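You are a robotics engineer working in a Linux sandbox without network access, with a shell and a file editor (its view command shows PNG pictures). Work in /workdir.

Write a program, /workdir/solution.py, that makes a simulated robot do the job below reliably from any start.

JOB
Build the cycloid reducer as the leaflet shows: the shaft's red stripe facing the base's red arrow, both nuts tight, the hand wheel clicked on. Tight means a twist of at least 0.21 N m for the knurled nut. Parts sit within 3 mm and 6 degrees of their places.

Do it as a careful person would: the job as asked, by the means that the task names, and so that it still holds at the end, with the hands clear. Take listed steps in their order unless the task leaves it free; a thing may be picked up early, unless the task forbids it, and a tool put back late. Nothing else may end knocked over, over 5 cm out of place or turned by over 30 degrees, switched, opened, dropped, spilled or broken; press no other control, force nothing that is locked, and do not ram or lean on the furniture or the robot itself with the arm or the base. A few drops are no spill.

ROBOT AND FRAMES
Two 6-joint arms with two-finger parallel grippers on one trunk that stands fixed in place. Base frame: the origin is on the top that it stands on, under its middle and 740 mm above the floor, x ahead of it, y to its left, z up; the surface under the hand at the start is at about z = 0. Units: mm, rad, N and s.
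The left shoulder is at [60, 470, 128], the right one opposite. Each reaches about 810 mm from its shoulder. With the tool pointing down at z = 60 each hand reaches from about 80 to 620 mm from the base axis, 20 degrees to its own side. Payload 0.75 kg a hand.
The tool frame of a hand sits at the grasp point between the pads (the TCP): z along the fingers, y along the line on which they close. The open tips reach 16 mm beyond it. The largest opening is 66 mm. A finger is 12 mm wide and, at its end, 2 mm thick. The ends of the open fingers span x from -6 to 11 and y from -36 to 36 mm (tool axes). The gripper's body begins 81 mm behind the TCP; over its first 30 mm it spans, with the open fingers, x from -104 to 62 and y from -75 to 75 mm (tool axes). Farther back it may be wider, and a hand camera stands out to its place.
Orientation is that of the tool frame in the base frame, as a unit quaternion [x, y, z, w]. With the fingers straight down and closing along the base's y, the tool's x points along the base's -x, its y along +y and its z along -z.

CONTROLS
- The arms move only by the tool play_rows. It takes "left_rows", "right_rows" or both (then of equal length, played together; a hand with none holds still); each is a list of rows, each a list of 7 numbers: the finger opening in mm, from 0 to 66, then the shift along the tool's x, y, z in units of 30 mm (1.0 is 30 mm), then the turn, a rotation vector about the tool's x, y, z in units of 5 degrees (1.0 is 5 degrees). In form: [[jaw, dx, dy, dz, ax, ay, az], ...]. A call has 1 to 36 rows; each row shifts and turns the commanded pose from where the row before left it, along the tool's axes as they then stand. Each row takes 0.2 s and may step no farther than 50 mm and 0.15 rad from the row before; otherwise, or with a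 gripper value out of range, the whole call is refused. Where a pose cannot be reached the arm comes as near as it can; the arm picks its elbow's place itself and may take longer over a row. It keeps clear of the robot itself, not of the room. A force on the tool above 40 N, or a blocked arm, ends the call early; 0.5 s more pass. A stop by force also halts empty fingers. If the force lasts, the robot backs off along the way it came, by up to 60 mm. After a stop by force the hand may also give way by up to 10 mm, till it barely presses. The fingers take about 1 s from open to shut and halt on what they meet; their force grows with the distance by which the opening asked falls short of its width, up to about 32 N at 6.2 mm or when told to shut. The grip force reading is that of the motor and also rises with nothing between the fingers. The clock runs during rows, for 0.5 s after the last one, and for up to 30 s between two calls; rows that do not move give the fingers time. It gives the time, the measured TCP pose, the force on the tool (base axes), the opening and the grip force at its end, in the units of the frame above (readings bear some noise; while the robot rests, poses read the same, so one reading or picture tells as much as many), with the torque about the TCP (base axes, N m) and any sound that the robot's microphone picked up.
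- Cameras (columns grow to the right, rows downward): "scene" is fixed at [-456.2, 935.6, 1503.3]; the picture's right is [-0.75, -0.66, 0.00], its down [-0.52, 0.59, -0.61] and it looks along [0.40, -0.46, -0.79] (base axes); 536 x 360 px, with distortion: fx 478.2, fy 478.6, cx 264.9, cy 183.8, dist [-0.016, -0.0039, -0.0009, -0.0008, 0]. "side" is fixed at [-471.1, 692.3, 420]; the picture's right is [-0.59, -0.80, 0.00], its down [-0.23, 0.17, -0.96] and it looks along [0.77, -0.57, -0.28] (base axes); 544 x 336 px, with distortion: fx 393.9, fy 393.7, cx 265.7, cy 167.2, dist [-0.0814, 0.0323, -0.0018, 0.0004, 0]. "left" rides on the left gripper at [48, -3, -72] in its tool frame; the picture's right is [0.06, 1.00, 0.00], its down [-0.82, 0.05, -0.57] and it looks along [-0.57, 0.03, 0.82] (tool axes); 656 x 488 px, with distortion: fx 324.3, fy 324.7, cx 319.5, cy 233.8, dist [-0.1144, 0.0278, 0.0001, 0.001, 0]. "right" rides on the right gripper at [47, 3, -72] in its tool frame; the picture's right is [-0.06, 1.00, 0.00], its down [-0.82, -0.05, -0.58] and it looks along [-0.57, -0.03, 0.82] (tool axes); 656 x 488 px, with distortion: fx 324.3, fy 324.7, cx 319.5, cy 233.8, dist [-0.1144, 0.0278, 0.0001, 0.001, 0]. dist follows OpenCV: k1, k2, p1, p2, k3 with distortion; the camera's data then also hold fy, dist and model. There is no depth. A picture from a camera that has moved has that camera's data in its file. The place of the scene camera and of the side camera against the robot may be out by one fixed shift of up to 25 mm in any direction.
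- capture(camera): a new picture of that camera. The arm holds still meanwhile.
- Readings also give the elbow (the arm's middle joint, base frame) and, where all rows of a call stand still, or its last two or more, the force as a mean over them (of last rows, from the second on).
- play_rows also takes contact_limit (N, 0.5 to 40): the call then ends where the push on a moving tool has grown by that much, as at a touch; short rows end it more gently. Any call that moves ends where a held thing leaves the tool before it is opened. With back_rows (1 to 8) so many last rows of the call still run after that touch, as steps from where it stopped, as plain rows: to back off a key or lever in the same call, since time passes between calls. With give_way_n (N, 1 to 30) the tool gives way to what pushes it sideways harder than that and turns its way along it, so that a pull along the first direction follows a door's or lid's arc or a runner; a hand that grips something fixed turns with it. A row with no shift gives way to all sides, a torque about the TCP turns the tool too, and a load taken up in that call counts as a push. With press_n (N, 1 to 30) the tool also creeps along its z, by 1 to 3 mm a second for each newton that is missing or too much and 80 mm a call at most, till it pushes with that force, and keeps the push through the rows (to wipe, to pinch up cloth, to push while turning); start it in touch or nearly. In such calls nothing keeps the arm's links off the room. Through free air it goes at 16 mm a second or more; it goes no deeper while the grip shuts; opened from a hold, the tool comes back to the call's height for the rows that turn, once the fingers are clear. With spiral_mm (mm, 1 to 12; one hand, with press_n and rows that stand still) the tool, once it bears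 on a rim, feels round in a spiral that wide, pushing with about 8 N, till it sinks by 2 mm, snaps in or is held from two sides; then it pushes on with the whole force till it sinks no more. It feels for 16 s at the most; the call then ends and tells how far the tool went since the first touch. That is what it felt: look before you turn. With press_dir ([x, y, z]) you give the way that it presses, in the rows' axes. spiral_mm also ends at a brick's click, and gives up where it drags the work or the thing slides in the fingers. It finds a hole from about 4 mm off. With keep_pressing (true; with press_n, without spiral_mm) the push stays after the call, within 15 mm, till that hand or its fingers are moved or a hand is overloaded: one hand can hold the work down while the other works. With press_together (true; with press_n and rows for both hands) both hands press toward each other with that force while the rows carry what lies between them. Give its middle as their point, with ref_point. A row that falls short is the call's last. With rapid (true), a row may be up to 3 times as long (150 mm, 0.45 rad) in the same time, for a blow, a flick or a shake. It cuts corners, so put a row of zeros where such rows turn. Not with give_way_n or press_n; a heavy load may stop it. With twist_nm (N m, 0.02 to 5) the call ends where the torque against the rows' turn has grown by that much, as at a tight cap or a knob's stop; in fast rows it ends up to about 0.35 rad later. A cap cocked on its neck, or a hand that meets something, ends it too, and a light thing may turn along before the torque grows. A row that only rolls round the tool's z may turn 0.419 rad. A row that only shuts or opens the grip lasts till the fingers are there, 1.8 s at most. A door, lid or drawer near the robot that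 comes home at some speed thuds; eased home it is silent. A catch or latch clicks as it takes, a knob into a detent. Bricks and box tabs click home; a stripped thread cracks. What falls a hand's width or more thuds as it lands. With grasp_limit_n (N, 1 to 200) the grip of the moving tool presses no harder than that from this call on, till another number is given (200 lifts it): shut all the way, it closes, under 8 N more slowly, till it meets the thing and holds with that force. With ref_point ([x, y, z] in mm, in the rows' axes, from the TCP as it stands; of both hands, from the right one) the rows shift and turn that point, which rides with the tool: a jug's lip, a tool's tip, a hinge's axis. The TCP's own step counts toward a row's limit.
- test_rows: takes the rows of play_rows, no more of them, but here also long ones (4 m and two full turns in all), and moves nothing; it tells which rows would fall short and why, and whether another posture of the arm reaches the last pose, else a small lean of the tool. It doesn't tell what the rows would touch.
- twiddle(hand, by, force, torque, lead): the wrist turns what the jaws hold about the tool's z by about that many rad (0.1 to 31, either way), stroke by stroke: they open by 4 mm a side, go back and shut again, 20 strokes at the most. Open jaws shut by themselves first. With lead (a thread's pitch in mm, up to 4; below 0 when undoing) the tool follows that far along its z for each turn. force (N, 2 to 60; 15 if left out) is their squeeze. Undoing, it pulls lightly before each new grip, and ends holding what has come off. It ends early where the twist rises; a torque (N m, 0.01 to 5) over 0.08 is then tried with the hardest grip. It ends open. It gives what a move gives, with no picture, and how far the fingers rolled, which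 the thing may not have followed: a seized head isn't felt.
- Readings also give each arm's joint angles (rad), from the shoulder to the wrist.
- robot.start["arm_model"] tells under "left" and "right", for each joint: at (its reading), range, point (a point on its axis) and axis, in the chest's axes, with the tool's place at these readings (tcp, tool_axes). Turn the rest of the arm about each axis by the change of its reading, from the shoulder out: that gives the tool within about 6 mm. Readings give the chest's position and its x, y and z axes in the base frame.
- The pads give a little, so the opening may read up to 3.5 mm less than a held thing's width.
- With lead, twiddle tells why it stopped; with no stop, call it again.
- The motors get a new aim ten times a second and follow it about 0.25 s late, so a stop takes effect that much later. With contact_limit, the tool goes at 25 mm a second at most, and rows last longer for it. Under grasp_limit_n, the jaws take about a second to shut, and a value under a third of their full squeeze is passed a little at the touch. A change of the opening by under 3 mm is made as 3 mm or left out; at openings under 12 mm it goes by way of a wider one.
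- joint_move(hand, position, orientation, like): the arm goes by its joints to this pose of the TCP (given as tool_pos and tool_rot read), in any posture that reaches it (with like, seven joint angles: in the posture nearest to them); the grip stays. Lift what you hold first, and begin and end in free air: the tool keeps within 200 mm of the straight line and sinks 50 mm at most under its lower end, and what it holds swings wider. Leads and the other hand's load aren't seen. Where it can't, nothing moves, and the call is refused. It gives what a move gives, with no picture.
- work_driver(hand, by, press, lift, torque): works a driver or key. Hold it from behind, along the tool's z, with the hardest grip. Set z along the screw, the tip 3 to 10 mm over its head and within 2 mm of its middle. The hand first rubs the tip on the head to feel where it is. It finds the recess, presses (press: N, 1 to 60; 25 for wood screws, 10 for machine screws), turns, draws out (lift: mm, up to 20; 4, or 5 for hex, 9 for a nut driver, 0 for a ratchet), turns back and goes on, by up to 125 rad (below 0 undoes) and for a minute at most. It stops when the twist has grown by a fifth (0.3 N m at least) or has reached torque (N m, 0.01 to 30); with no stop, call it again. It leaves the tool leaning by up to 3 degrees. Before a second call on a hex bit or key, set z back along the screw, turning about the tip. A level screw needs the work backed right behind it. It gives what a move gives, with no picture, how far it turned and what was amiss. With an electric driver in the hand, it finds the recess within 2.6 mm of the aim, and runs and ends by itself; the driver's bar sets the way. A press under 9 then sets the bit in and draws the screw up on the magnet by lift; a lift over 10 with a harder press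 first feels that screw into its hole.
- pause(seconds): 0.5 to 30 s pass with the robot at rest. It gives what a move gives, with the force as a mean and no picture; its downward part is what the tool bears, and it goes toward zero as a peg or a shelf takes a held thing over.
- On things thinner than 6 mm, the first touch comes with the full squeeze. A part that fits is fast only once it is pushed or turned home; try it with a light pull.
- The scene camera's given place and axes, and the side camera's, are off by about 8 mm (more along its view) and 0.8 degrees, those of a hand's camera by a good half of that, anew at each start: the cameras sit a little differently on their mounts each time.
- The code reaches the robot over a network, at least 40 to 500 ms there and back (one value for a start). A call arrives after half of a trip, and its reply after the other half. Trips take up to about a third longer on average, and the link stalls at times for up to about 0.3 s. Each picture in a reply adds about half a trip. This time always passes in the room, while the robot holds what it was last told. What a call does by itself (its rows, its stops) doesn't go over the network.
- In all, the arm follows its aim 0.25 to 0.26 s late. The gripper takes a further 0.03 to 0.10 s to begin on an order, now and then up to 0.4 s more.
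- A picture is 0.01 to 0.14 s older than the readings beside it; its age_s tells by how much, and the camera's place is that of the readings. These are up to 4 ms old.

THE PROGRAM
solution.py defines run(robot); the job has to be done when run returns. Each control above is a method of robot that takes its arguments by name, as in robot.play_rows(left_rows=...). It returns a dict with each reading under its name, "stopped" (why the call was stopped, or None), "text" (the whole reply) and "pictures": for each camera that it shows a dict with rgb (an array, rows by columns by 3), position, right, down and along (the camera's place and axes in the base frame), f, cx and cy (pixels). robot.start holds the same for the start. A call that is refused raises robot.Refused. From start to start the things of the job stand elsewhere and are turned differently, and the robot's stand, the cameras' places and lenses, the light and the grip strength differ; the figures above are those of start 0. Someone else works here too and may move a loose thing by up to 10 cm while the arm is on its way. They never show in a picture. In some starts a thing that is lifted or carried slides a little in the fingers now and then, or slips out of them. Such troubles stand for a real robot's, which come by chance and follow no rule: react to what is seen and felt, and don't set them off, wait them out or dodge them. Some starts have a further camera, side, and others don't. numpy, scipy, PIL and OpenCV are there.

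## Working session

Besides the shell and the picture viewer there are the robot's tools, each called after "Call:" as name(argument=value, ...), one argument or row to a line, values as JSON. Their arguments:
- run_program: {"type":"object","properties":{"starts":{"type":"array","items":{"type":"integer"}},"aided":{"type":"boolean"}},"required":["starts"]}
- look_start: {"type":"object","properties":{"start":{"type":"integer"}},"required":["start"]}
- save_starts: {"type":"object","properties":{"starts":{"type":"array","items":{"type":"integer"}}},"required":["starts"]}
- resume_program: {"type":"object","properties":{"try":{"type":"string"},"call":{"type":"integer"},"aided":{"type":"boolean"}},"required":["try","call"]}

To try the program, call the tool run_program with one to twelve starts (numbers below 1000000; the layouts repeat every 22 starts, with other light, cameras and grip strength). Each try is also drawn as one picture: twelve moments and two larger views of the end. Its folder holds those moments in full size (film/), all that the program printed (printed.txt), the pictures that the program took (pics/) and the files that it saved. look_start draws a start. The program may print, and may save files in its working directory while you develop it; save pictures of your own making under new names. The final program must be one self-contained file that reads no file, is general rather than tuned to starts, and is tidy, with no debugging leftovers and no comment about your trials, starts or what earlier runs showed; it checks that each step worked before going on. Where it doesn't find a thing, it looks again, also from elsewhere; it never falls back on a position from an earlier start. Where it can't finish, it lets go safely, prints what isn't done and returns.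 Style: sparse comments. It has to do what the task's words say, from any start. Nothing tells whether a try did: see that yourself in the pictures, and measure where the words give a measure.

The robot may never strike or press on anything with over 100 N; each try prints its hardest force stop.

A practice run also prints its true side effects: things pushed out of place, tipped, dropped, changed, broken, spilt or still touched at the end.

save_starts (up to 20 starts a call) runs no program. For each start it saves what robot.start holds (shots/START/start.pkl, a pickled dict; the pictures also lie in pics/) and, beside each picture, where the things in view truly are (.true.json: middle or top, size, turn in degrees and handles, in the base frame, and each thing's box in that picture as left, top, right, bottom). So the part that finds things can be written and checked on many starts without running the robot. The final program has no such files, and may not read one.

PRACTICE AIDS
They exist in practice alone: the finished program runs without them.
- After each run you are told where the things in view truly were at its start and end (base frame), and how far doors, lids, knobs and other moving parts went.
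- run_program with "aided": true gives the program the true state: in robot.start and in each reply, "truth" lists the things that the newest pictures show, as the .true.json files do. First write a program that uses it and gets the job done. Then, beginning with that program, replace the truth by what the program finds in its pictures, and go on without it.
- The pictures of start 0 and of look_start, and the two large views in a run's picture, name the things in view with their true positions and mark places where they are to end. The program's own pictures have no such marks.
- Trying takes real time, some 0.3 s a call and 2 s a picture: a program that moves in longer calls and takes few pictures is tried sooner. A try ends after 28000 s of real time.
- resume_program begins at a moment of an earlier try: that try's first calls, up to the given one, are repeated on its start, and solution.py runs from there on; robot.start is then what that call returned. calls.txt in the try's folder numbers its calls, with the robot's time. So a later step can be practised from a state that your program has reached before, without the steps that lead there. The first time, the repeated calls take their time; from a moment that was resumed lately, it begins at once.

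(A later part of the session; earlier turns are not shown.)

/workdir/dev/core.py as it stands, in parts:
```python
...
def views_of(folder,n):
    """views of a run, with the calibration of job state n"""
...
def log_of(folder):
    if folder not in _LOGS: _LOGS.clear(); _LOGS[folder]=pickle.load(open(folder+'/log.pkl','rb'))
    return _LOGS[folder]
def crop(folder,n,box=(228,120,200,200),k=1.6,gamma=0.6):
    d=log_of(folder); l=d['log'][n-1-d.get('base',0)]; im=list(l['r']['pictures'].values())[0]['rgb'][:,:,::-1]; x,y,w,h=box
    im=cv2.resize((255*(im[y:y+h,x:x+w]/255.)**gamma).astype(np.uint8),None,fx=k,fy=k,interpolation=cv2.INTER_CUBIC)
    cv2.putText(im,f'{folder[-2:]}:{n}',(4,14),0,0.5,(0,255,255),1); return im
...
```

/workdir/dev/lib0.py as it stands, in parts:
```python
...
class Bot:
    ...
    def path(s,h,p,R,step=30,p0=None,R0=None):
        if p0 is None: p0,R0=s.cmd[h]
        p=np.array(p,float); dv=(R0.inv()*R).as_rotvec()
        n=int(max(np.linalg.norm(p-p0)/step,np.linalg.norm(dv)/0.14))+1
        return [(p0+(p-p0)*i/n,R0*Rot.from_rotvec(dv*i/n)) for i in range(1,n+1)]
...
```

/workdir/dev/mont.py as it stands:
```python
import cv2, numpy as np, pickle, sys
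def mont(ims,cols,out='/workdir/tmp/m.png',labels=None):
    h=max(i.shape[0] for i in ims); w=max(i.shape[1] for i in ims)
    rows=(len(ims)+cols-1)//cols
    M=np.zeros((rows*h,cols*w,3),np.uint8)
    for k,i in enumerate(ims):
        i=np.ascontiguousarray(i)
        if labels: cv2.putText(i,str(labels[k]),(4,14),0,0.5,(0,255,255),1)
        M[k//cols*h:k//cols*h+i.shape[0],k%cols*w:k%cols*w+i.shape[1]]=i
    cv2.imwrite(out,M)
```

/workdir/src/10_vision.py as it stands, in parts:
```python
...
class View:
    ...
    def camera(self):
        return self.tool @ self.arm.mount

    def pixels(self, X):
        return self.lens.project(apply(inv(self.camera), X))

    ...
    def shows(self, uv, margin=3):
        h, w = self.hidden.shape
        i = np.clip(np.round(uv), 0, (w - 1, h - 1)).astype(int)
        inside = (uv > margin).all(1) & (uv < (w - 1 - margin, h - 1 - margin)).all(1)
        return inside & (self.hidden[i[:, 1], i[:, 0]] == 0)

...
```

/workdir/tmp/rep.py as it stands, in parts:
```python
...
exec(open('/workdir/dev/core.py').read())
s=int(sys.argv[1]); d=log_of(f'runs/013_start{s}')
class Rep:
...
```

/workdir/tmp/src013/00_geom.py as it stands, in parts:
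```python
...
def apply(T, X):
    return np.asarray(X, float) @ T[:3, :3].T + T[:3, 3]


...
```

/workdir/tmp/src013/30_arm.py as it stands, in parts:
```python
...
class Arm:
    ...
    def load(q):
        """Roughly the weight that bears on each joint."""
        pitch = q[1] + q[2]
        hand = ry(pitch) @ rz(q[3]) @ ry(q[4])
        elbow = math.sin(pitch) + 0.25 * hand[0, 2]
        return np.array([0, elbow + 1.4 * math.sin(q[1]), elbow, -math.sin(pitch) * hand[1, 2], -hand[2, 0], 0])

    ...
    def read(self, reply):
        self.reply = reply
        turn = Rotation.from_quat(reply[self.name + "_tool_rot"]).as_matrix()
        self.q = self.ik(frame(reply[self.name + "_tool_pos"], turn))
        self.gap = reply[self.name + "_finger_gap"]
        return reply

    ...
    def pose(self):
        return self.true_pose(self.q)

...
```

View /workdir/tmp/m.png

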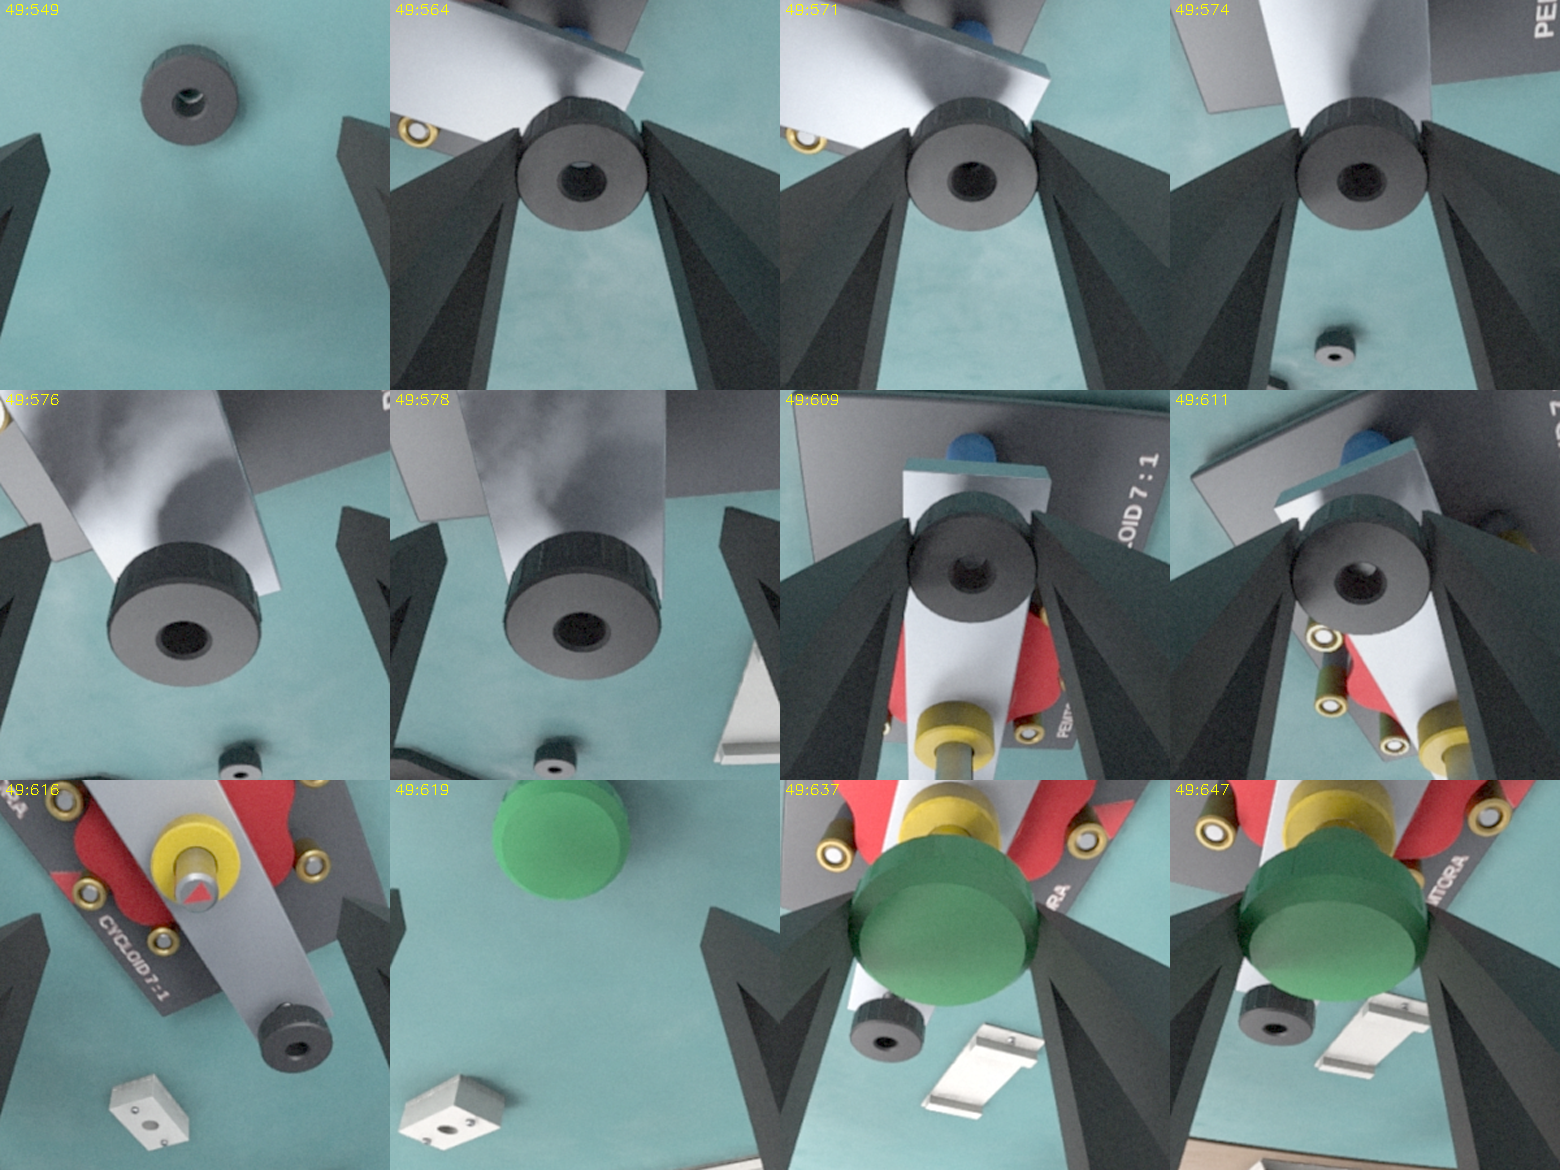

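```bash
cd /workdir; python - <<'E'
exec(open('/workdir/dev/core.py').read())
F='runs/013_start49'
a=[crop(F,616,(360,250,100,100),3.9),crop(F,637,(200,245,100,100),3.9),crop(F,574,(260,310,70,70),390/70)[:390,:390],crop(F,647,(230,90,200,200),1.95)]
job,V,d=views_of(F,32); b=[]
for kind in (NUT,WHEEL):
  c=[]
  for p in job.loose:
    if p.kind is kind:
      for n,v in V.items():
        X=p.pose[:3,3]+(0,0,10); w=X-v.camera[:3,3]; uv=v.pixels(X[None])
        if n<540 and v.shows(uv,30)[0] and (inv(v.camera)@np.r_[X,1])[2]>50: c.append((norm(w)/(norm(w[:2])/norm(w))**2,n,uv[0],norm(w)))
  for _,n,uv,dist in sorted(c,key=lambda x:x[0])[:4]:
    h=int(330*(24 if kind is NUT else 32)/dist); x,y=np.clip((uv-h).astype(int),0,(656-2*h,488-2*h)); b.append(cv2.resize(crop(F,n,(x,y,2*h,2*h),195/h),(390,390)))
cv2.imwrite('tmp/m.png',np.vstack([np.hstack(a),np.hstack(b[:4]),np.hstack(b[4:8])]))
E
```

```text
(no output)
```

View /workdir/tmp/m.png

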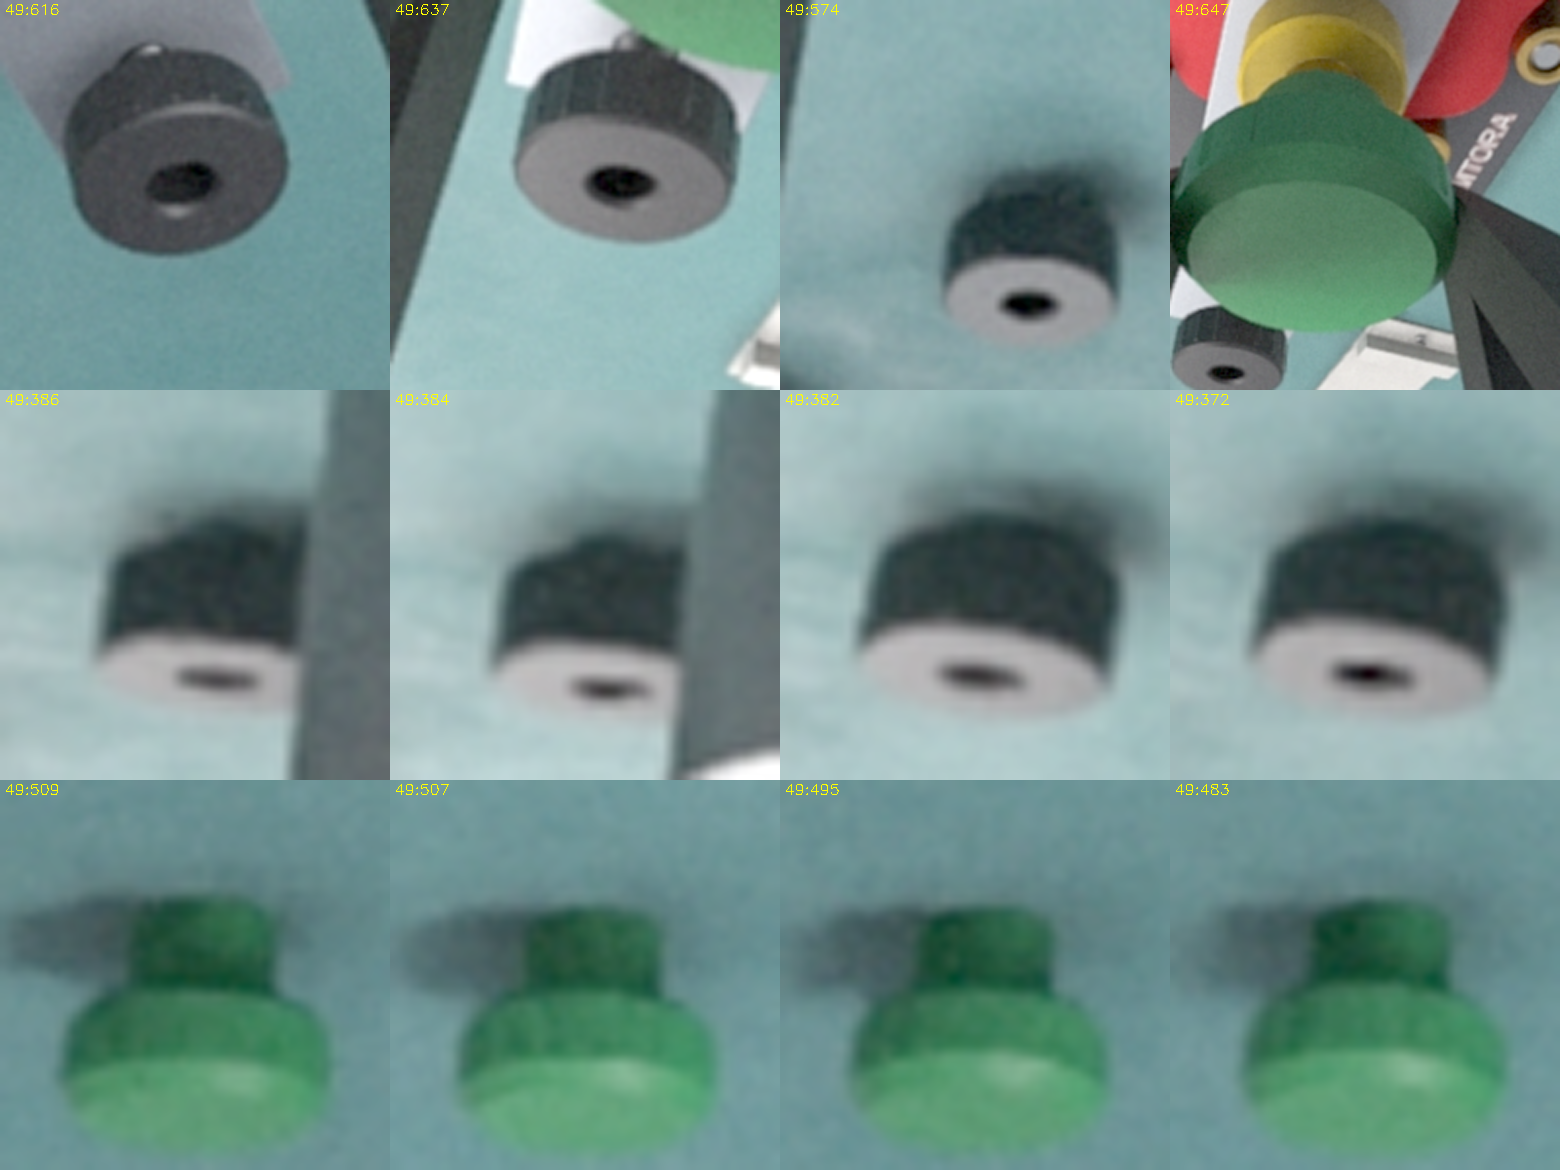

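```bash
cd /workdir; python - <<'E'
exec(open('/workdir/dev/core.py').read())
import collections
for s in (49,61,65):
    d=log_of(f'runs/013_start{s}'); c=collections.Counter(re.sub(r'[-\d.]+','#',x.split(':')[0]) for l in d['log'] for x in l['r'].get('text','').split('\n')); print(s,[k for k in c if not k.startswith(('left','right','chest'))])
print(d['start'].keys()); print(d['start']['text'][-600:])
E
ls runs | head -12; ls runs/001*/ runs/002*/ runs/003* | head -60
```

```text
49 ['time_s', 'taken', 'fingers rolled', 'strokes', 'stopped', 'stopped in row # (right hand)']
61 ['time_s', 'taken', 'fingers rolled', 'strokes', 'stopped']
65 ['time_s', 'taken', 'stopped in row # (left hand)', 'stopped in row # (right hand)']
dict_keys(['stopped', 'text', 'time_s', 'left_tool_pos', 'left_tool_rot', 'left_force', 'left_wrist_torque', 'left_finger_gap', 'left_grip_force', 'left_joint angles', 'left_elbow', 'right_tool_pos', 'right_tool_rot', 'right_force', 'right_wrist_torque', 'right_finger_gap', 'right_grip_force', 'right_joint angles', 'right_elbow', 'chest position', 'chest axes', 'truth', 'pictures', 'arm_model'])
.1, -0.6, 0.1]
left_wrist_torque: [-0.03, 0.04, -0.01]
left_finger_gap: 66.0
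left_grip_force: 0.1
left_joint angles: [0.002, -0.061, 0.0, 1.487, -0.002, 1.723, 0.002]
left_elbow: [101.1, 469.9, 431.0]
right_tool_pos: [373.9, -412.0, 277.8]
right_tool_rot: [0.0, 1.0, -0.002, -0.005]
right_force: [0.1, 0.1, -0.6]
right_wrist_torque: [-0.03, -0.09, 0.0]
right_finger_gap: 66.0
right_grip_force: 0.0
right_joint angles: [0.183, -0.115, 0.0, 1.538, -0.002, 1.73, 0.182]
right_elbow: [83.9, -465.9, 433.0]
chest position: [0.0, -0.1, 128.0]
chest axes: [[1.0, 0.0, 0.0], [0.0, 1.0, 0.0], [0.0, 0.0, 1.0]]
003_start8
004_start8
005_start8
006_start8
007_start12
007_start19
007_start2
008_start12
008_start19
009_start22
009_start23
009_start25
runs/003_start8:
picsls: cannot access 'runs/001*/': No such file or directory
ls: cannot access 'runs/002*/': No such file or directory
```

```bash
cd /workdir; python - <<'E'
exec(open('/workdir/dev/core.py').read())
best=[]
for s in (44,52,57):
    F=f'runs/013_start{s}'; job,V,d=views_of(F,32); L=job.fixed[len(POLE)+8:]
    if not len(L): continue
    c=np.r_[L[:,:2].mean(0),120]
    for n,v in V.items():
        X=apply(inv(v.camera),c[None]); uv=v.pixels(c[None])
        if X[0,2]>50 and v.shows(uv,60)[0]: best.append((norm(X),s,n,uv[0]))
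best.sort(key=lambda b:b[0]); print(best[:6])
ims=[crop(f'runs/013_start{s}',n,(0,0,656,488),1.2,0.9) for _,s,n,uv in best[:4]]
cv2.imwrite('tmp/m.png',np.vstack([np.hstack(ims[:2]),np.hstack(ims[2:])]))
E
ls runs/003_start8/pics runs/004_start8/pics | head -40
```

```text
[(np.float64(366.24636938802894), 52, 565, array([182.31, 369.52])), (np.float64(367.3924301628792), 52, 531, array([182.59, 369.45])), (np.float64(367.52067867609264), 52, 505, array([182., 371.])), (np.float64(369.1506355869872), 52, 471, array([180.95, 369.78])), (np.float64(390.8541146812607), 44, 124, array([244.42, 417.73])), (np.float64(392.10607091736705), 44, 158, array([244.48, 416.29]))]
runs/003_start8/pics:
000_left.json
000_left.png
000_right.json
000_right.png
000_scene.json
000_scene.png
000_side.json
000_side.png

runs/004_start8/pics:
000_left.json
000_left.png
000_right.json
000_right.png
000_scene.json
000_scene.png
000_side.json
000_side.png
003_right.json
003_right.png
006_right.json
006_right.png
008_right.json
008_right.png
010_right.json
010_right.png
012_right.json
012_right.png
015_right.json
015_right.png
017_right.json
017_right.png
```

View /workdir/tmp/m.png

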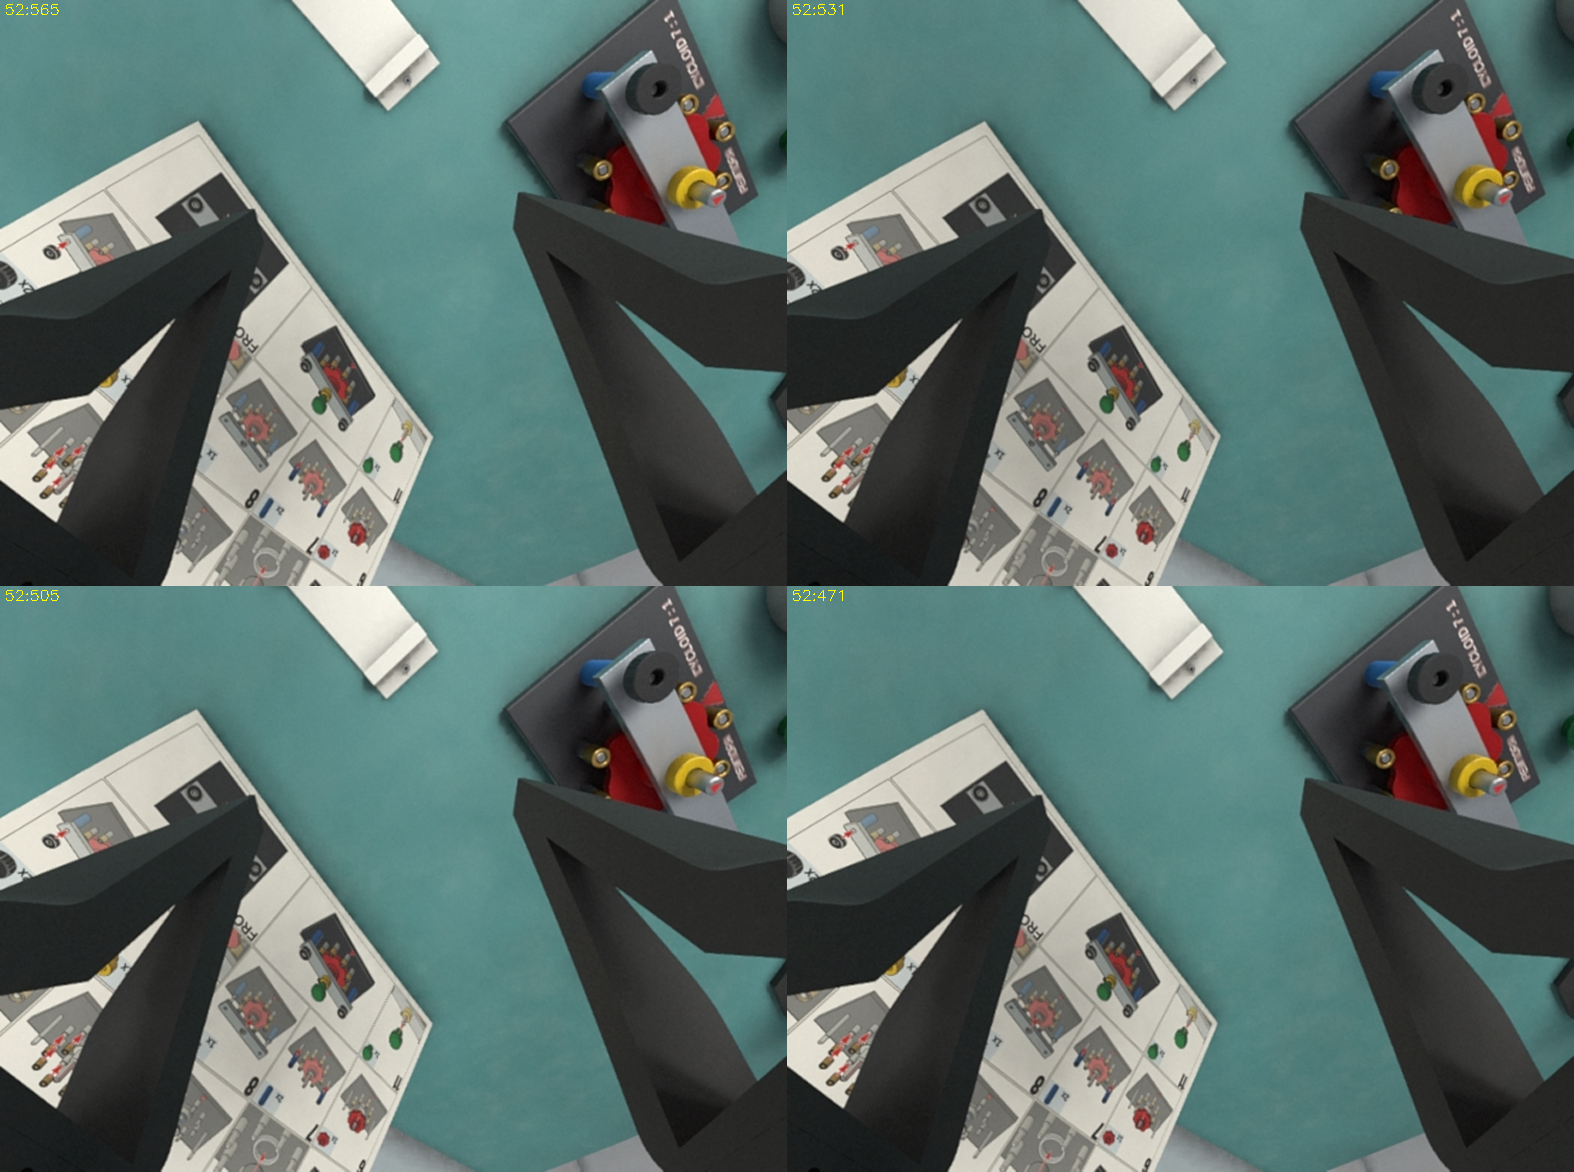

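```bash
cd /workdir; python - <<'E'
import cv2,glob,numpy as np
fs=sorted(f for f in glob.glob('runs/004_start8/pics/*.png')+glob.glob('runs/005_start8/pics/*.png') if '/000_' not in f); print(len(fs))
ims=[]
for f in fs[:30]:
    im=cv2.resize(cv2.imread(f),(262,195),interpolation=cv2.INTER_AREA); cv2.putText(im,f[5:8]+f[-14:-4],(2,12),0,0.45,(0,255,255)); ims.append(im)
while len(ims)%6: ims.append(ims[0]*0)
cv2.imwrite('tmp/m.png',np.vstack([np.hstack(ims[i:i+6]) for i in range(0,len(ims),6)]))
E
```

```text
7
```

View /workdir/tmp/m.png

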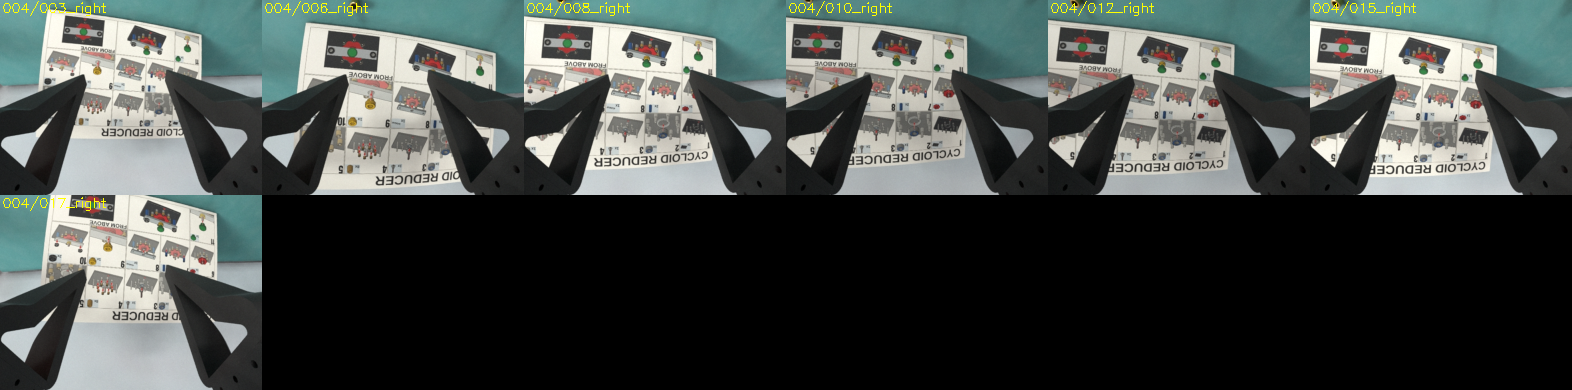

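```bash
cd /workdir; python - <<'E'
import cv2,glob,numpy as np
a=cv2.imread('runs/004_start8/pics/006_right.png')[::-1,::-1]; b=cv2.imread('runs/004_start8/pics/015_right.png')[::-1,::-1]
cv2.imwrite('tmp/m.png',np.vstack([cv2.resize(a[260:440,110:560],None,fx=3.4,fy=3.4,interpolation=cv2.INTER_CUBIC),cv2.resize(b[280:470,170:620],None,fx=3.4,fy=3.4,interpolation=cv2.INTER_CUBIC)]))
E
```

```text
(no output)
```

View /workdir/tmp/m.png

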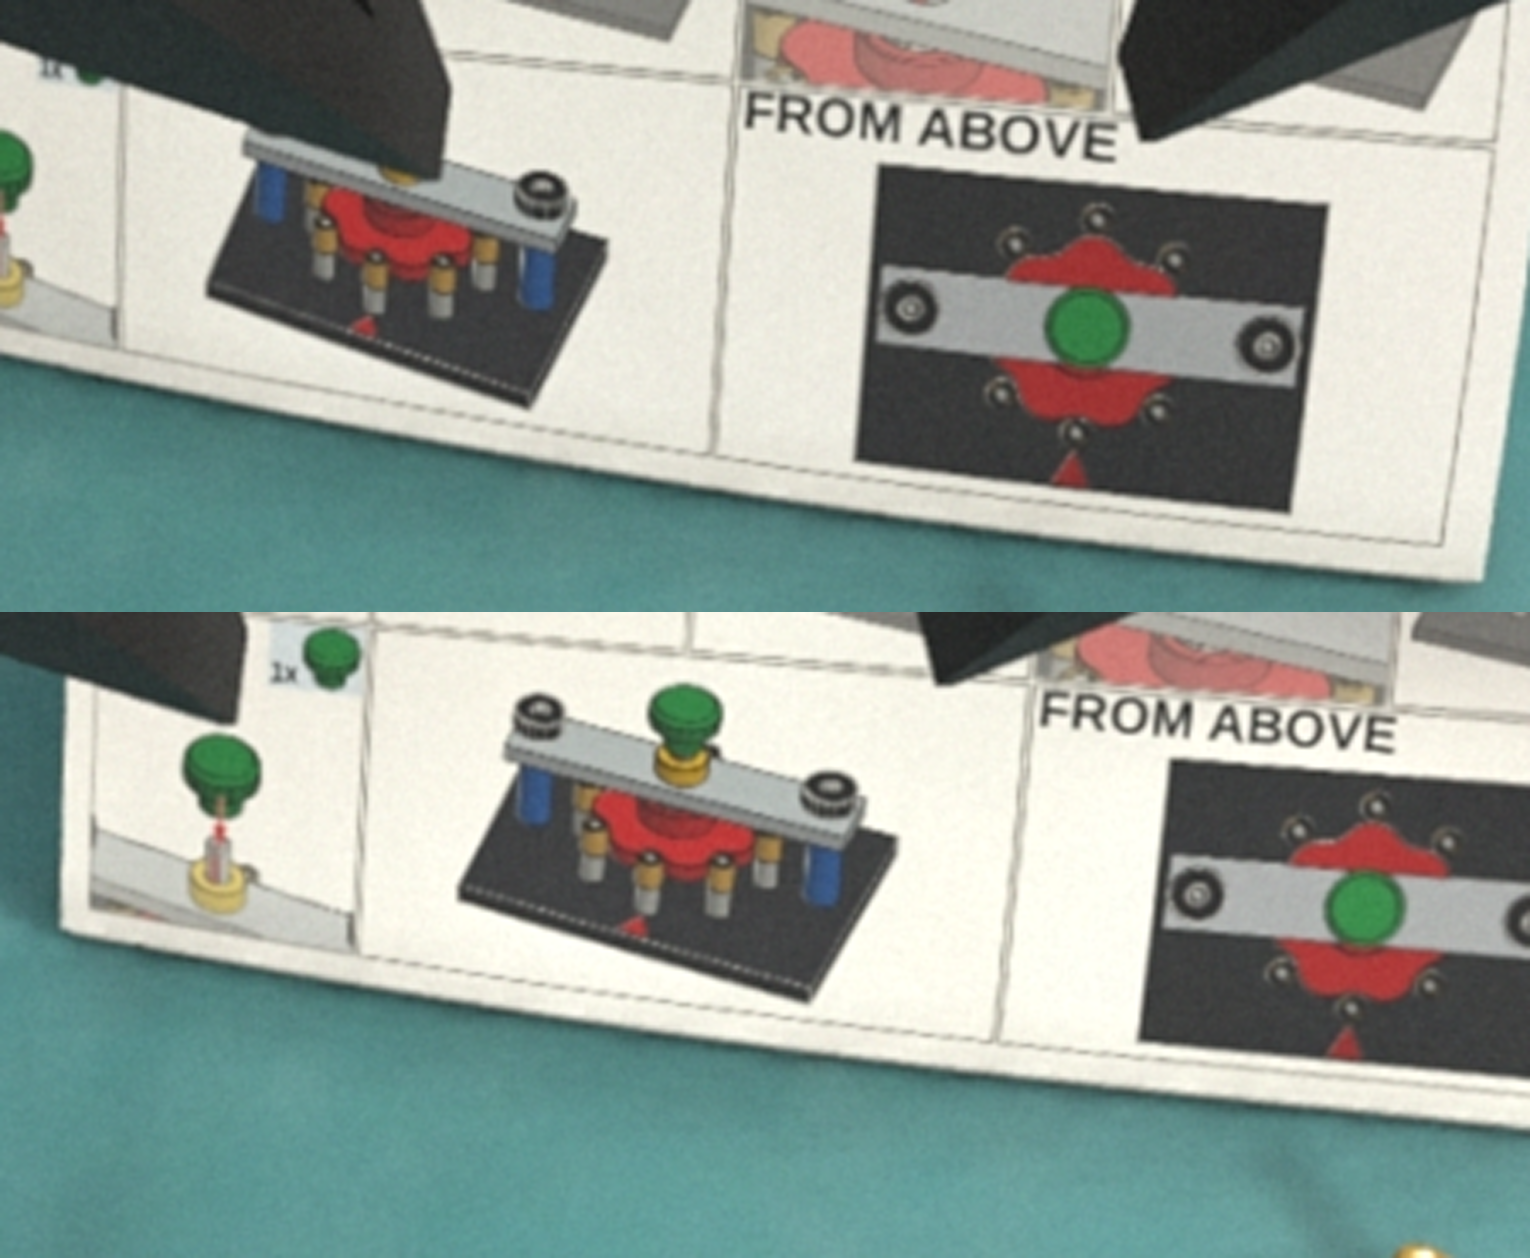

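```bash
cd /workdir; cat > tmp/fr3.py <<'E'
exec(open('/workdir/dev/core.py').read())
np.set_printoptions(precision=1,suppress=True,linewidth=220,formatter={'float':lambda x:f'{x:5.1f}'})
D=pickle.load(open('tmp/fr.pkl','rb'))
S=[]  # (s,h,k,dir,lag,load,big)
for s in D:
  L=D[s]
  for i,j in enumerate(L):
    P=j['P']
    if len(P)<4 or j['stopped'] or abs(P[-2]-P[-3]).max()>1e-5 or (j['gap']<50 and j['z']<125): continue
    q=(j['q']+j['J'])/2; path=np.vstack([j['q0'],P[:-1]])
    for k in range(6):
        # last monotone travel
        dq=np.diff(path[:,k]); nz=dq[abs(dq)>1e-5]
        if not len(nz): continue
        sg=np.sign(nz[-1]); t=0
        for x in nz[::-1]:
            if np.sign(x)!=sg: break
            t+=abs(x)
        if t>(0.07 if k==1 else 0.035 if k==2 else 0.02) : S.append((s,j['h'],k,sg,(q-P[-2])[k]*1e3,j['load'],abs(nz[-1])*1e3,j['z']))
for k in range(6):
  for sg in (1,-1):
    X=[x for x in S if x[2]==k and x[3]==sg]; y=np.array([x[4] for x in X]); ld=np.array([x[5][k] for x in X]); sp=np.array([min(x[6],40) for x in X])
    A=np.c_[np.ones(len(y)),ld,sp]; p=np.linalg.lstsq(A,y,rcond=None)[0]; r=y-A@p
    grp={}
    for x,e in zip(X,r): grp.setdefault(x[:2],[]).append(e)
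    within=np.concatenate([np.array(v)-np.mean(v) for v in grp.values()])
    print(k,sg,len(y),'const,load,speed',p.round(2).tolist(),'load',ld.mean().round(2),'sd',r.std().round(1),'within',within.std().round(1),np.array([np.mean(v) for v in grp.values()]))
E
python tmp/fr3.py
```

```text
0 1 223 const,load,speed [-2.8, 0.0, 0.02] load 0.0 sd 3.6 within 3.2 [ -0.3   2.5   3.1  -1.8   0.7  -1.7  -2.2   1.2  -0.6  -0.3  -1.0  -0.1]
0 -1 237 const,load,speed [2.5, 0.0, 0.05] load 0.0 sd 3.4 within 3.2 [  0.6   0.2  -0.6  -0.5   1.3   1.1  -1.5  -2.8   2.1   0.6  -1.2  -2.3]
1 1 244 const,load,speed [-6.58, 6.36, -0.07] load 1.45 sd 5.3 within 4.7 [  1.5  -0.9  -3.8   0.0   0.4   4.5  -1.6   1.9   0.7   1.3  -5.0  -2.1]
1 -1 180 const,load,speed [7.39, 20.48, -0.12] load 0.98 sd 4.4 within 4.0 [ -2.7   1.9   1.8  -2.4  -0.4   1.6  -1.1  -0.7  -0.4   1.8  -0.7   0.3]
2 1 289 const,load,speed [-16.86, 16.11, 0.04] load 0.94 sd 6.6 within 5.8 [  3.7  -4.5  -2.5   1.4  -1.3   5.0   1.2  -0.1  -4.7  -0.9   3.8   0.4]
2 -1 223 const,load,speed [4.75, 6.44, 0.33] load 0.95 sd 9.7 within 8.1 [ -6.0   3.1   7.8  -2.3   7.3  -4.2  -1.3  -2.9 -11.9  -4.0   0.5  -0.7]
3 1 121 const,load,speed [-1.49, 5.67, -0.13] load -0.17 sd 2.3 within 2.0 [  1.3  -0.3  -0.8   0.1   1.1  -0.8   1.4   0.2   0.2   1.3  -1.5  -1.0]
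3 -1 165 const,load,speed [1.59, 5.38, 0.09] load 0.12 sd 2.1 within 1.9 [  1.0   0.3   0.2  -0.7   0.9  -1.7   1.5  -0.3  -0.4   0.6   0.1  -0.0]
4 1 264 const,load,speed [-2.33, 3.81, -0.17] load -0.14 sd 5.4 within 4.6 [ -2.4   4.5  -1.2   1.2   1.4  -5.3   0.6   1.1   2.2   2.4  -0.6   0.9]
4 -1 272 const,load,speed [3.8, 6.45, 0.06] load -0.02 sd 5.5 within 4.3 [  4.3  -2.8   0.9   1.6  -8.0  -0.7   0.6  -0.3   4.3   0.4  -1.8   2.8]
5 1 183 const,load,speed [-0.55, 0.0, -0.15] load 0.0 sd 4.0 within 3.5 [  2.5  -0.6   2.2  -2.3   1.3  -1.2  -1.7  -6.5  -0.1   0.9  -0.4  -0.5]
5 -1 244 const,load,speed [2.78, 0.0, 0.1] load 0.0 sd 4.0 within 3.6 [  2.5   1.2  -2.0   1.8  -0.2   0.8  -2.0  -3.7   0.7  -1.0  -0.1  -2.9]
```

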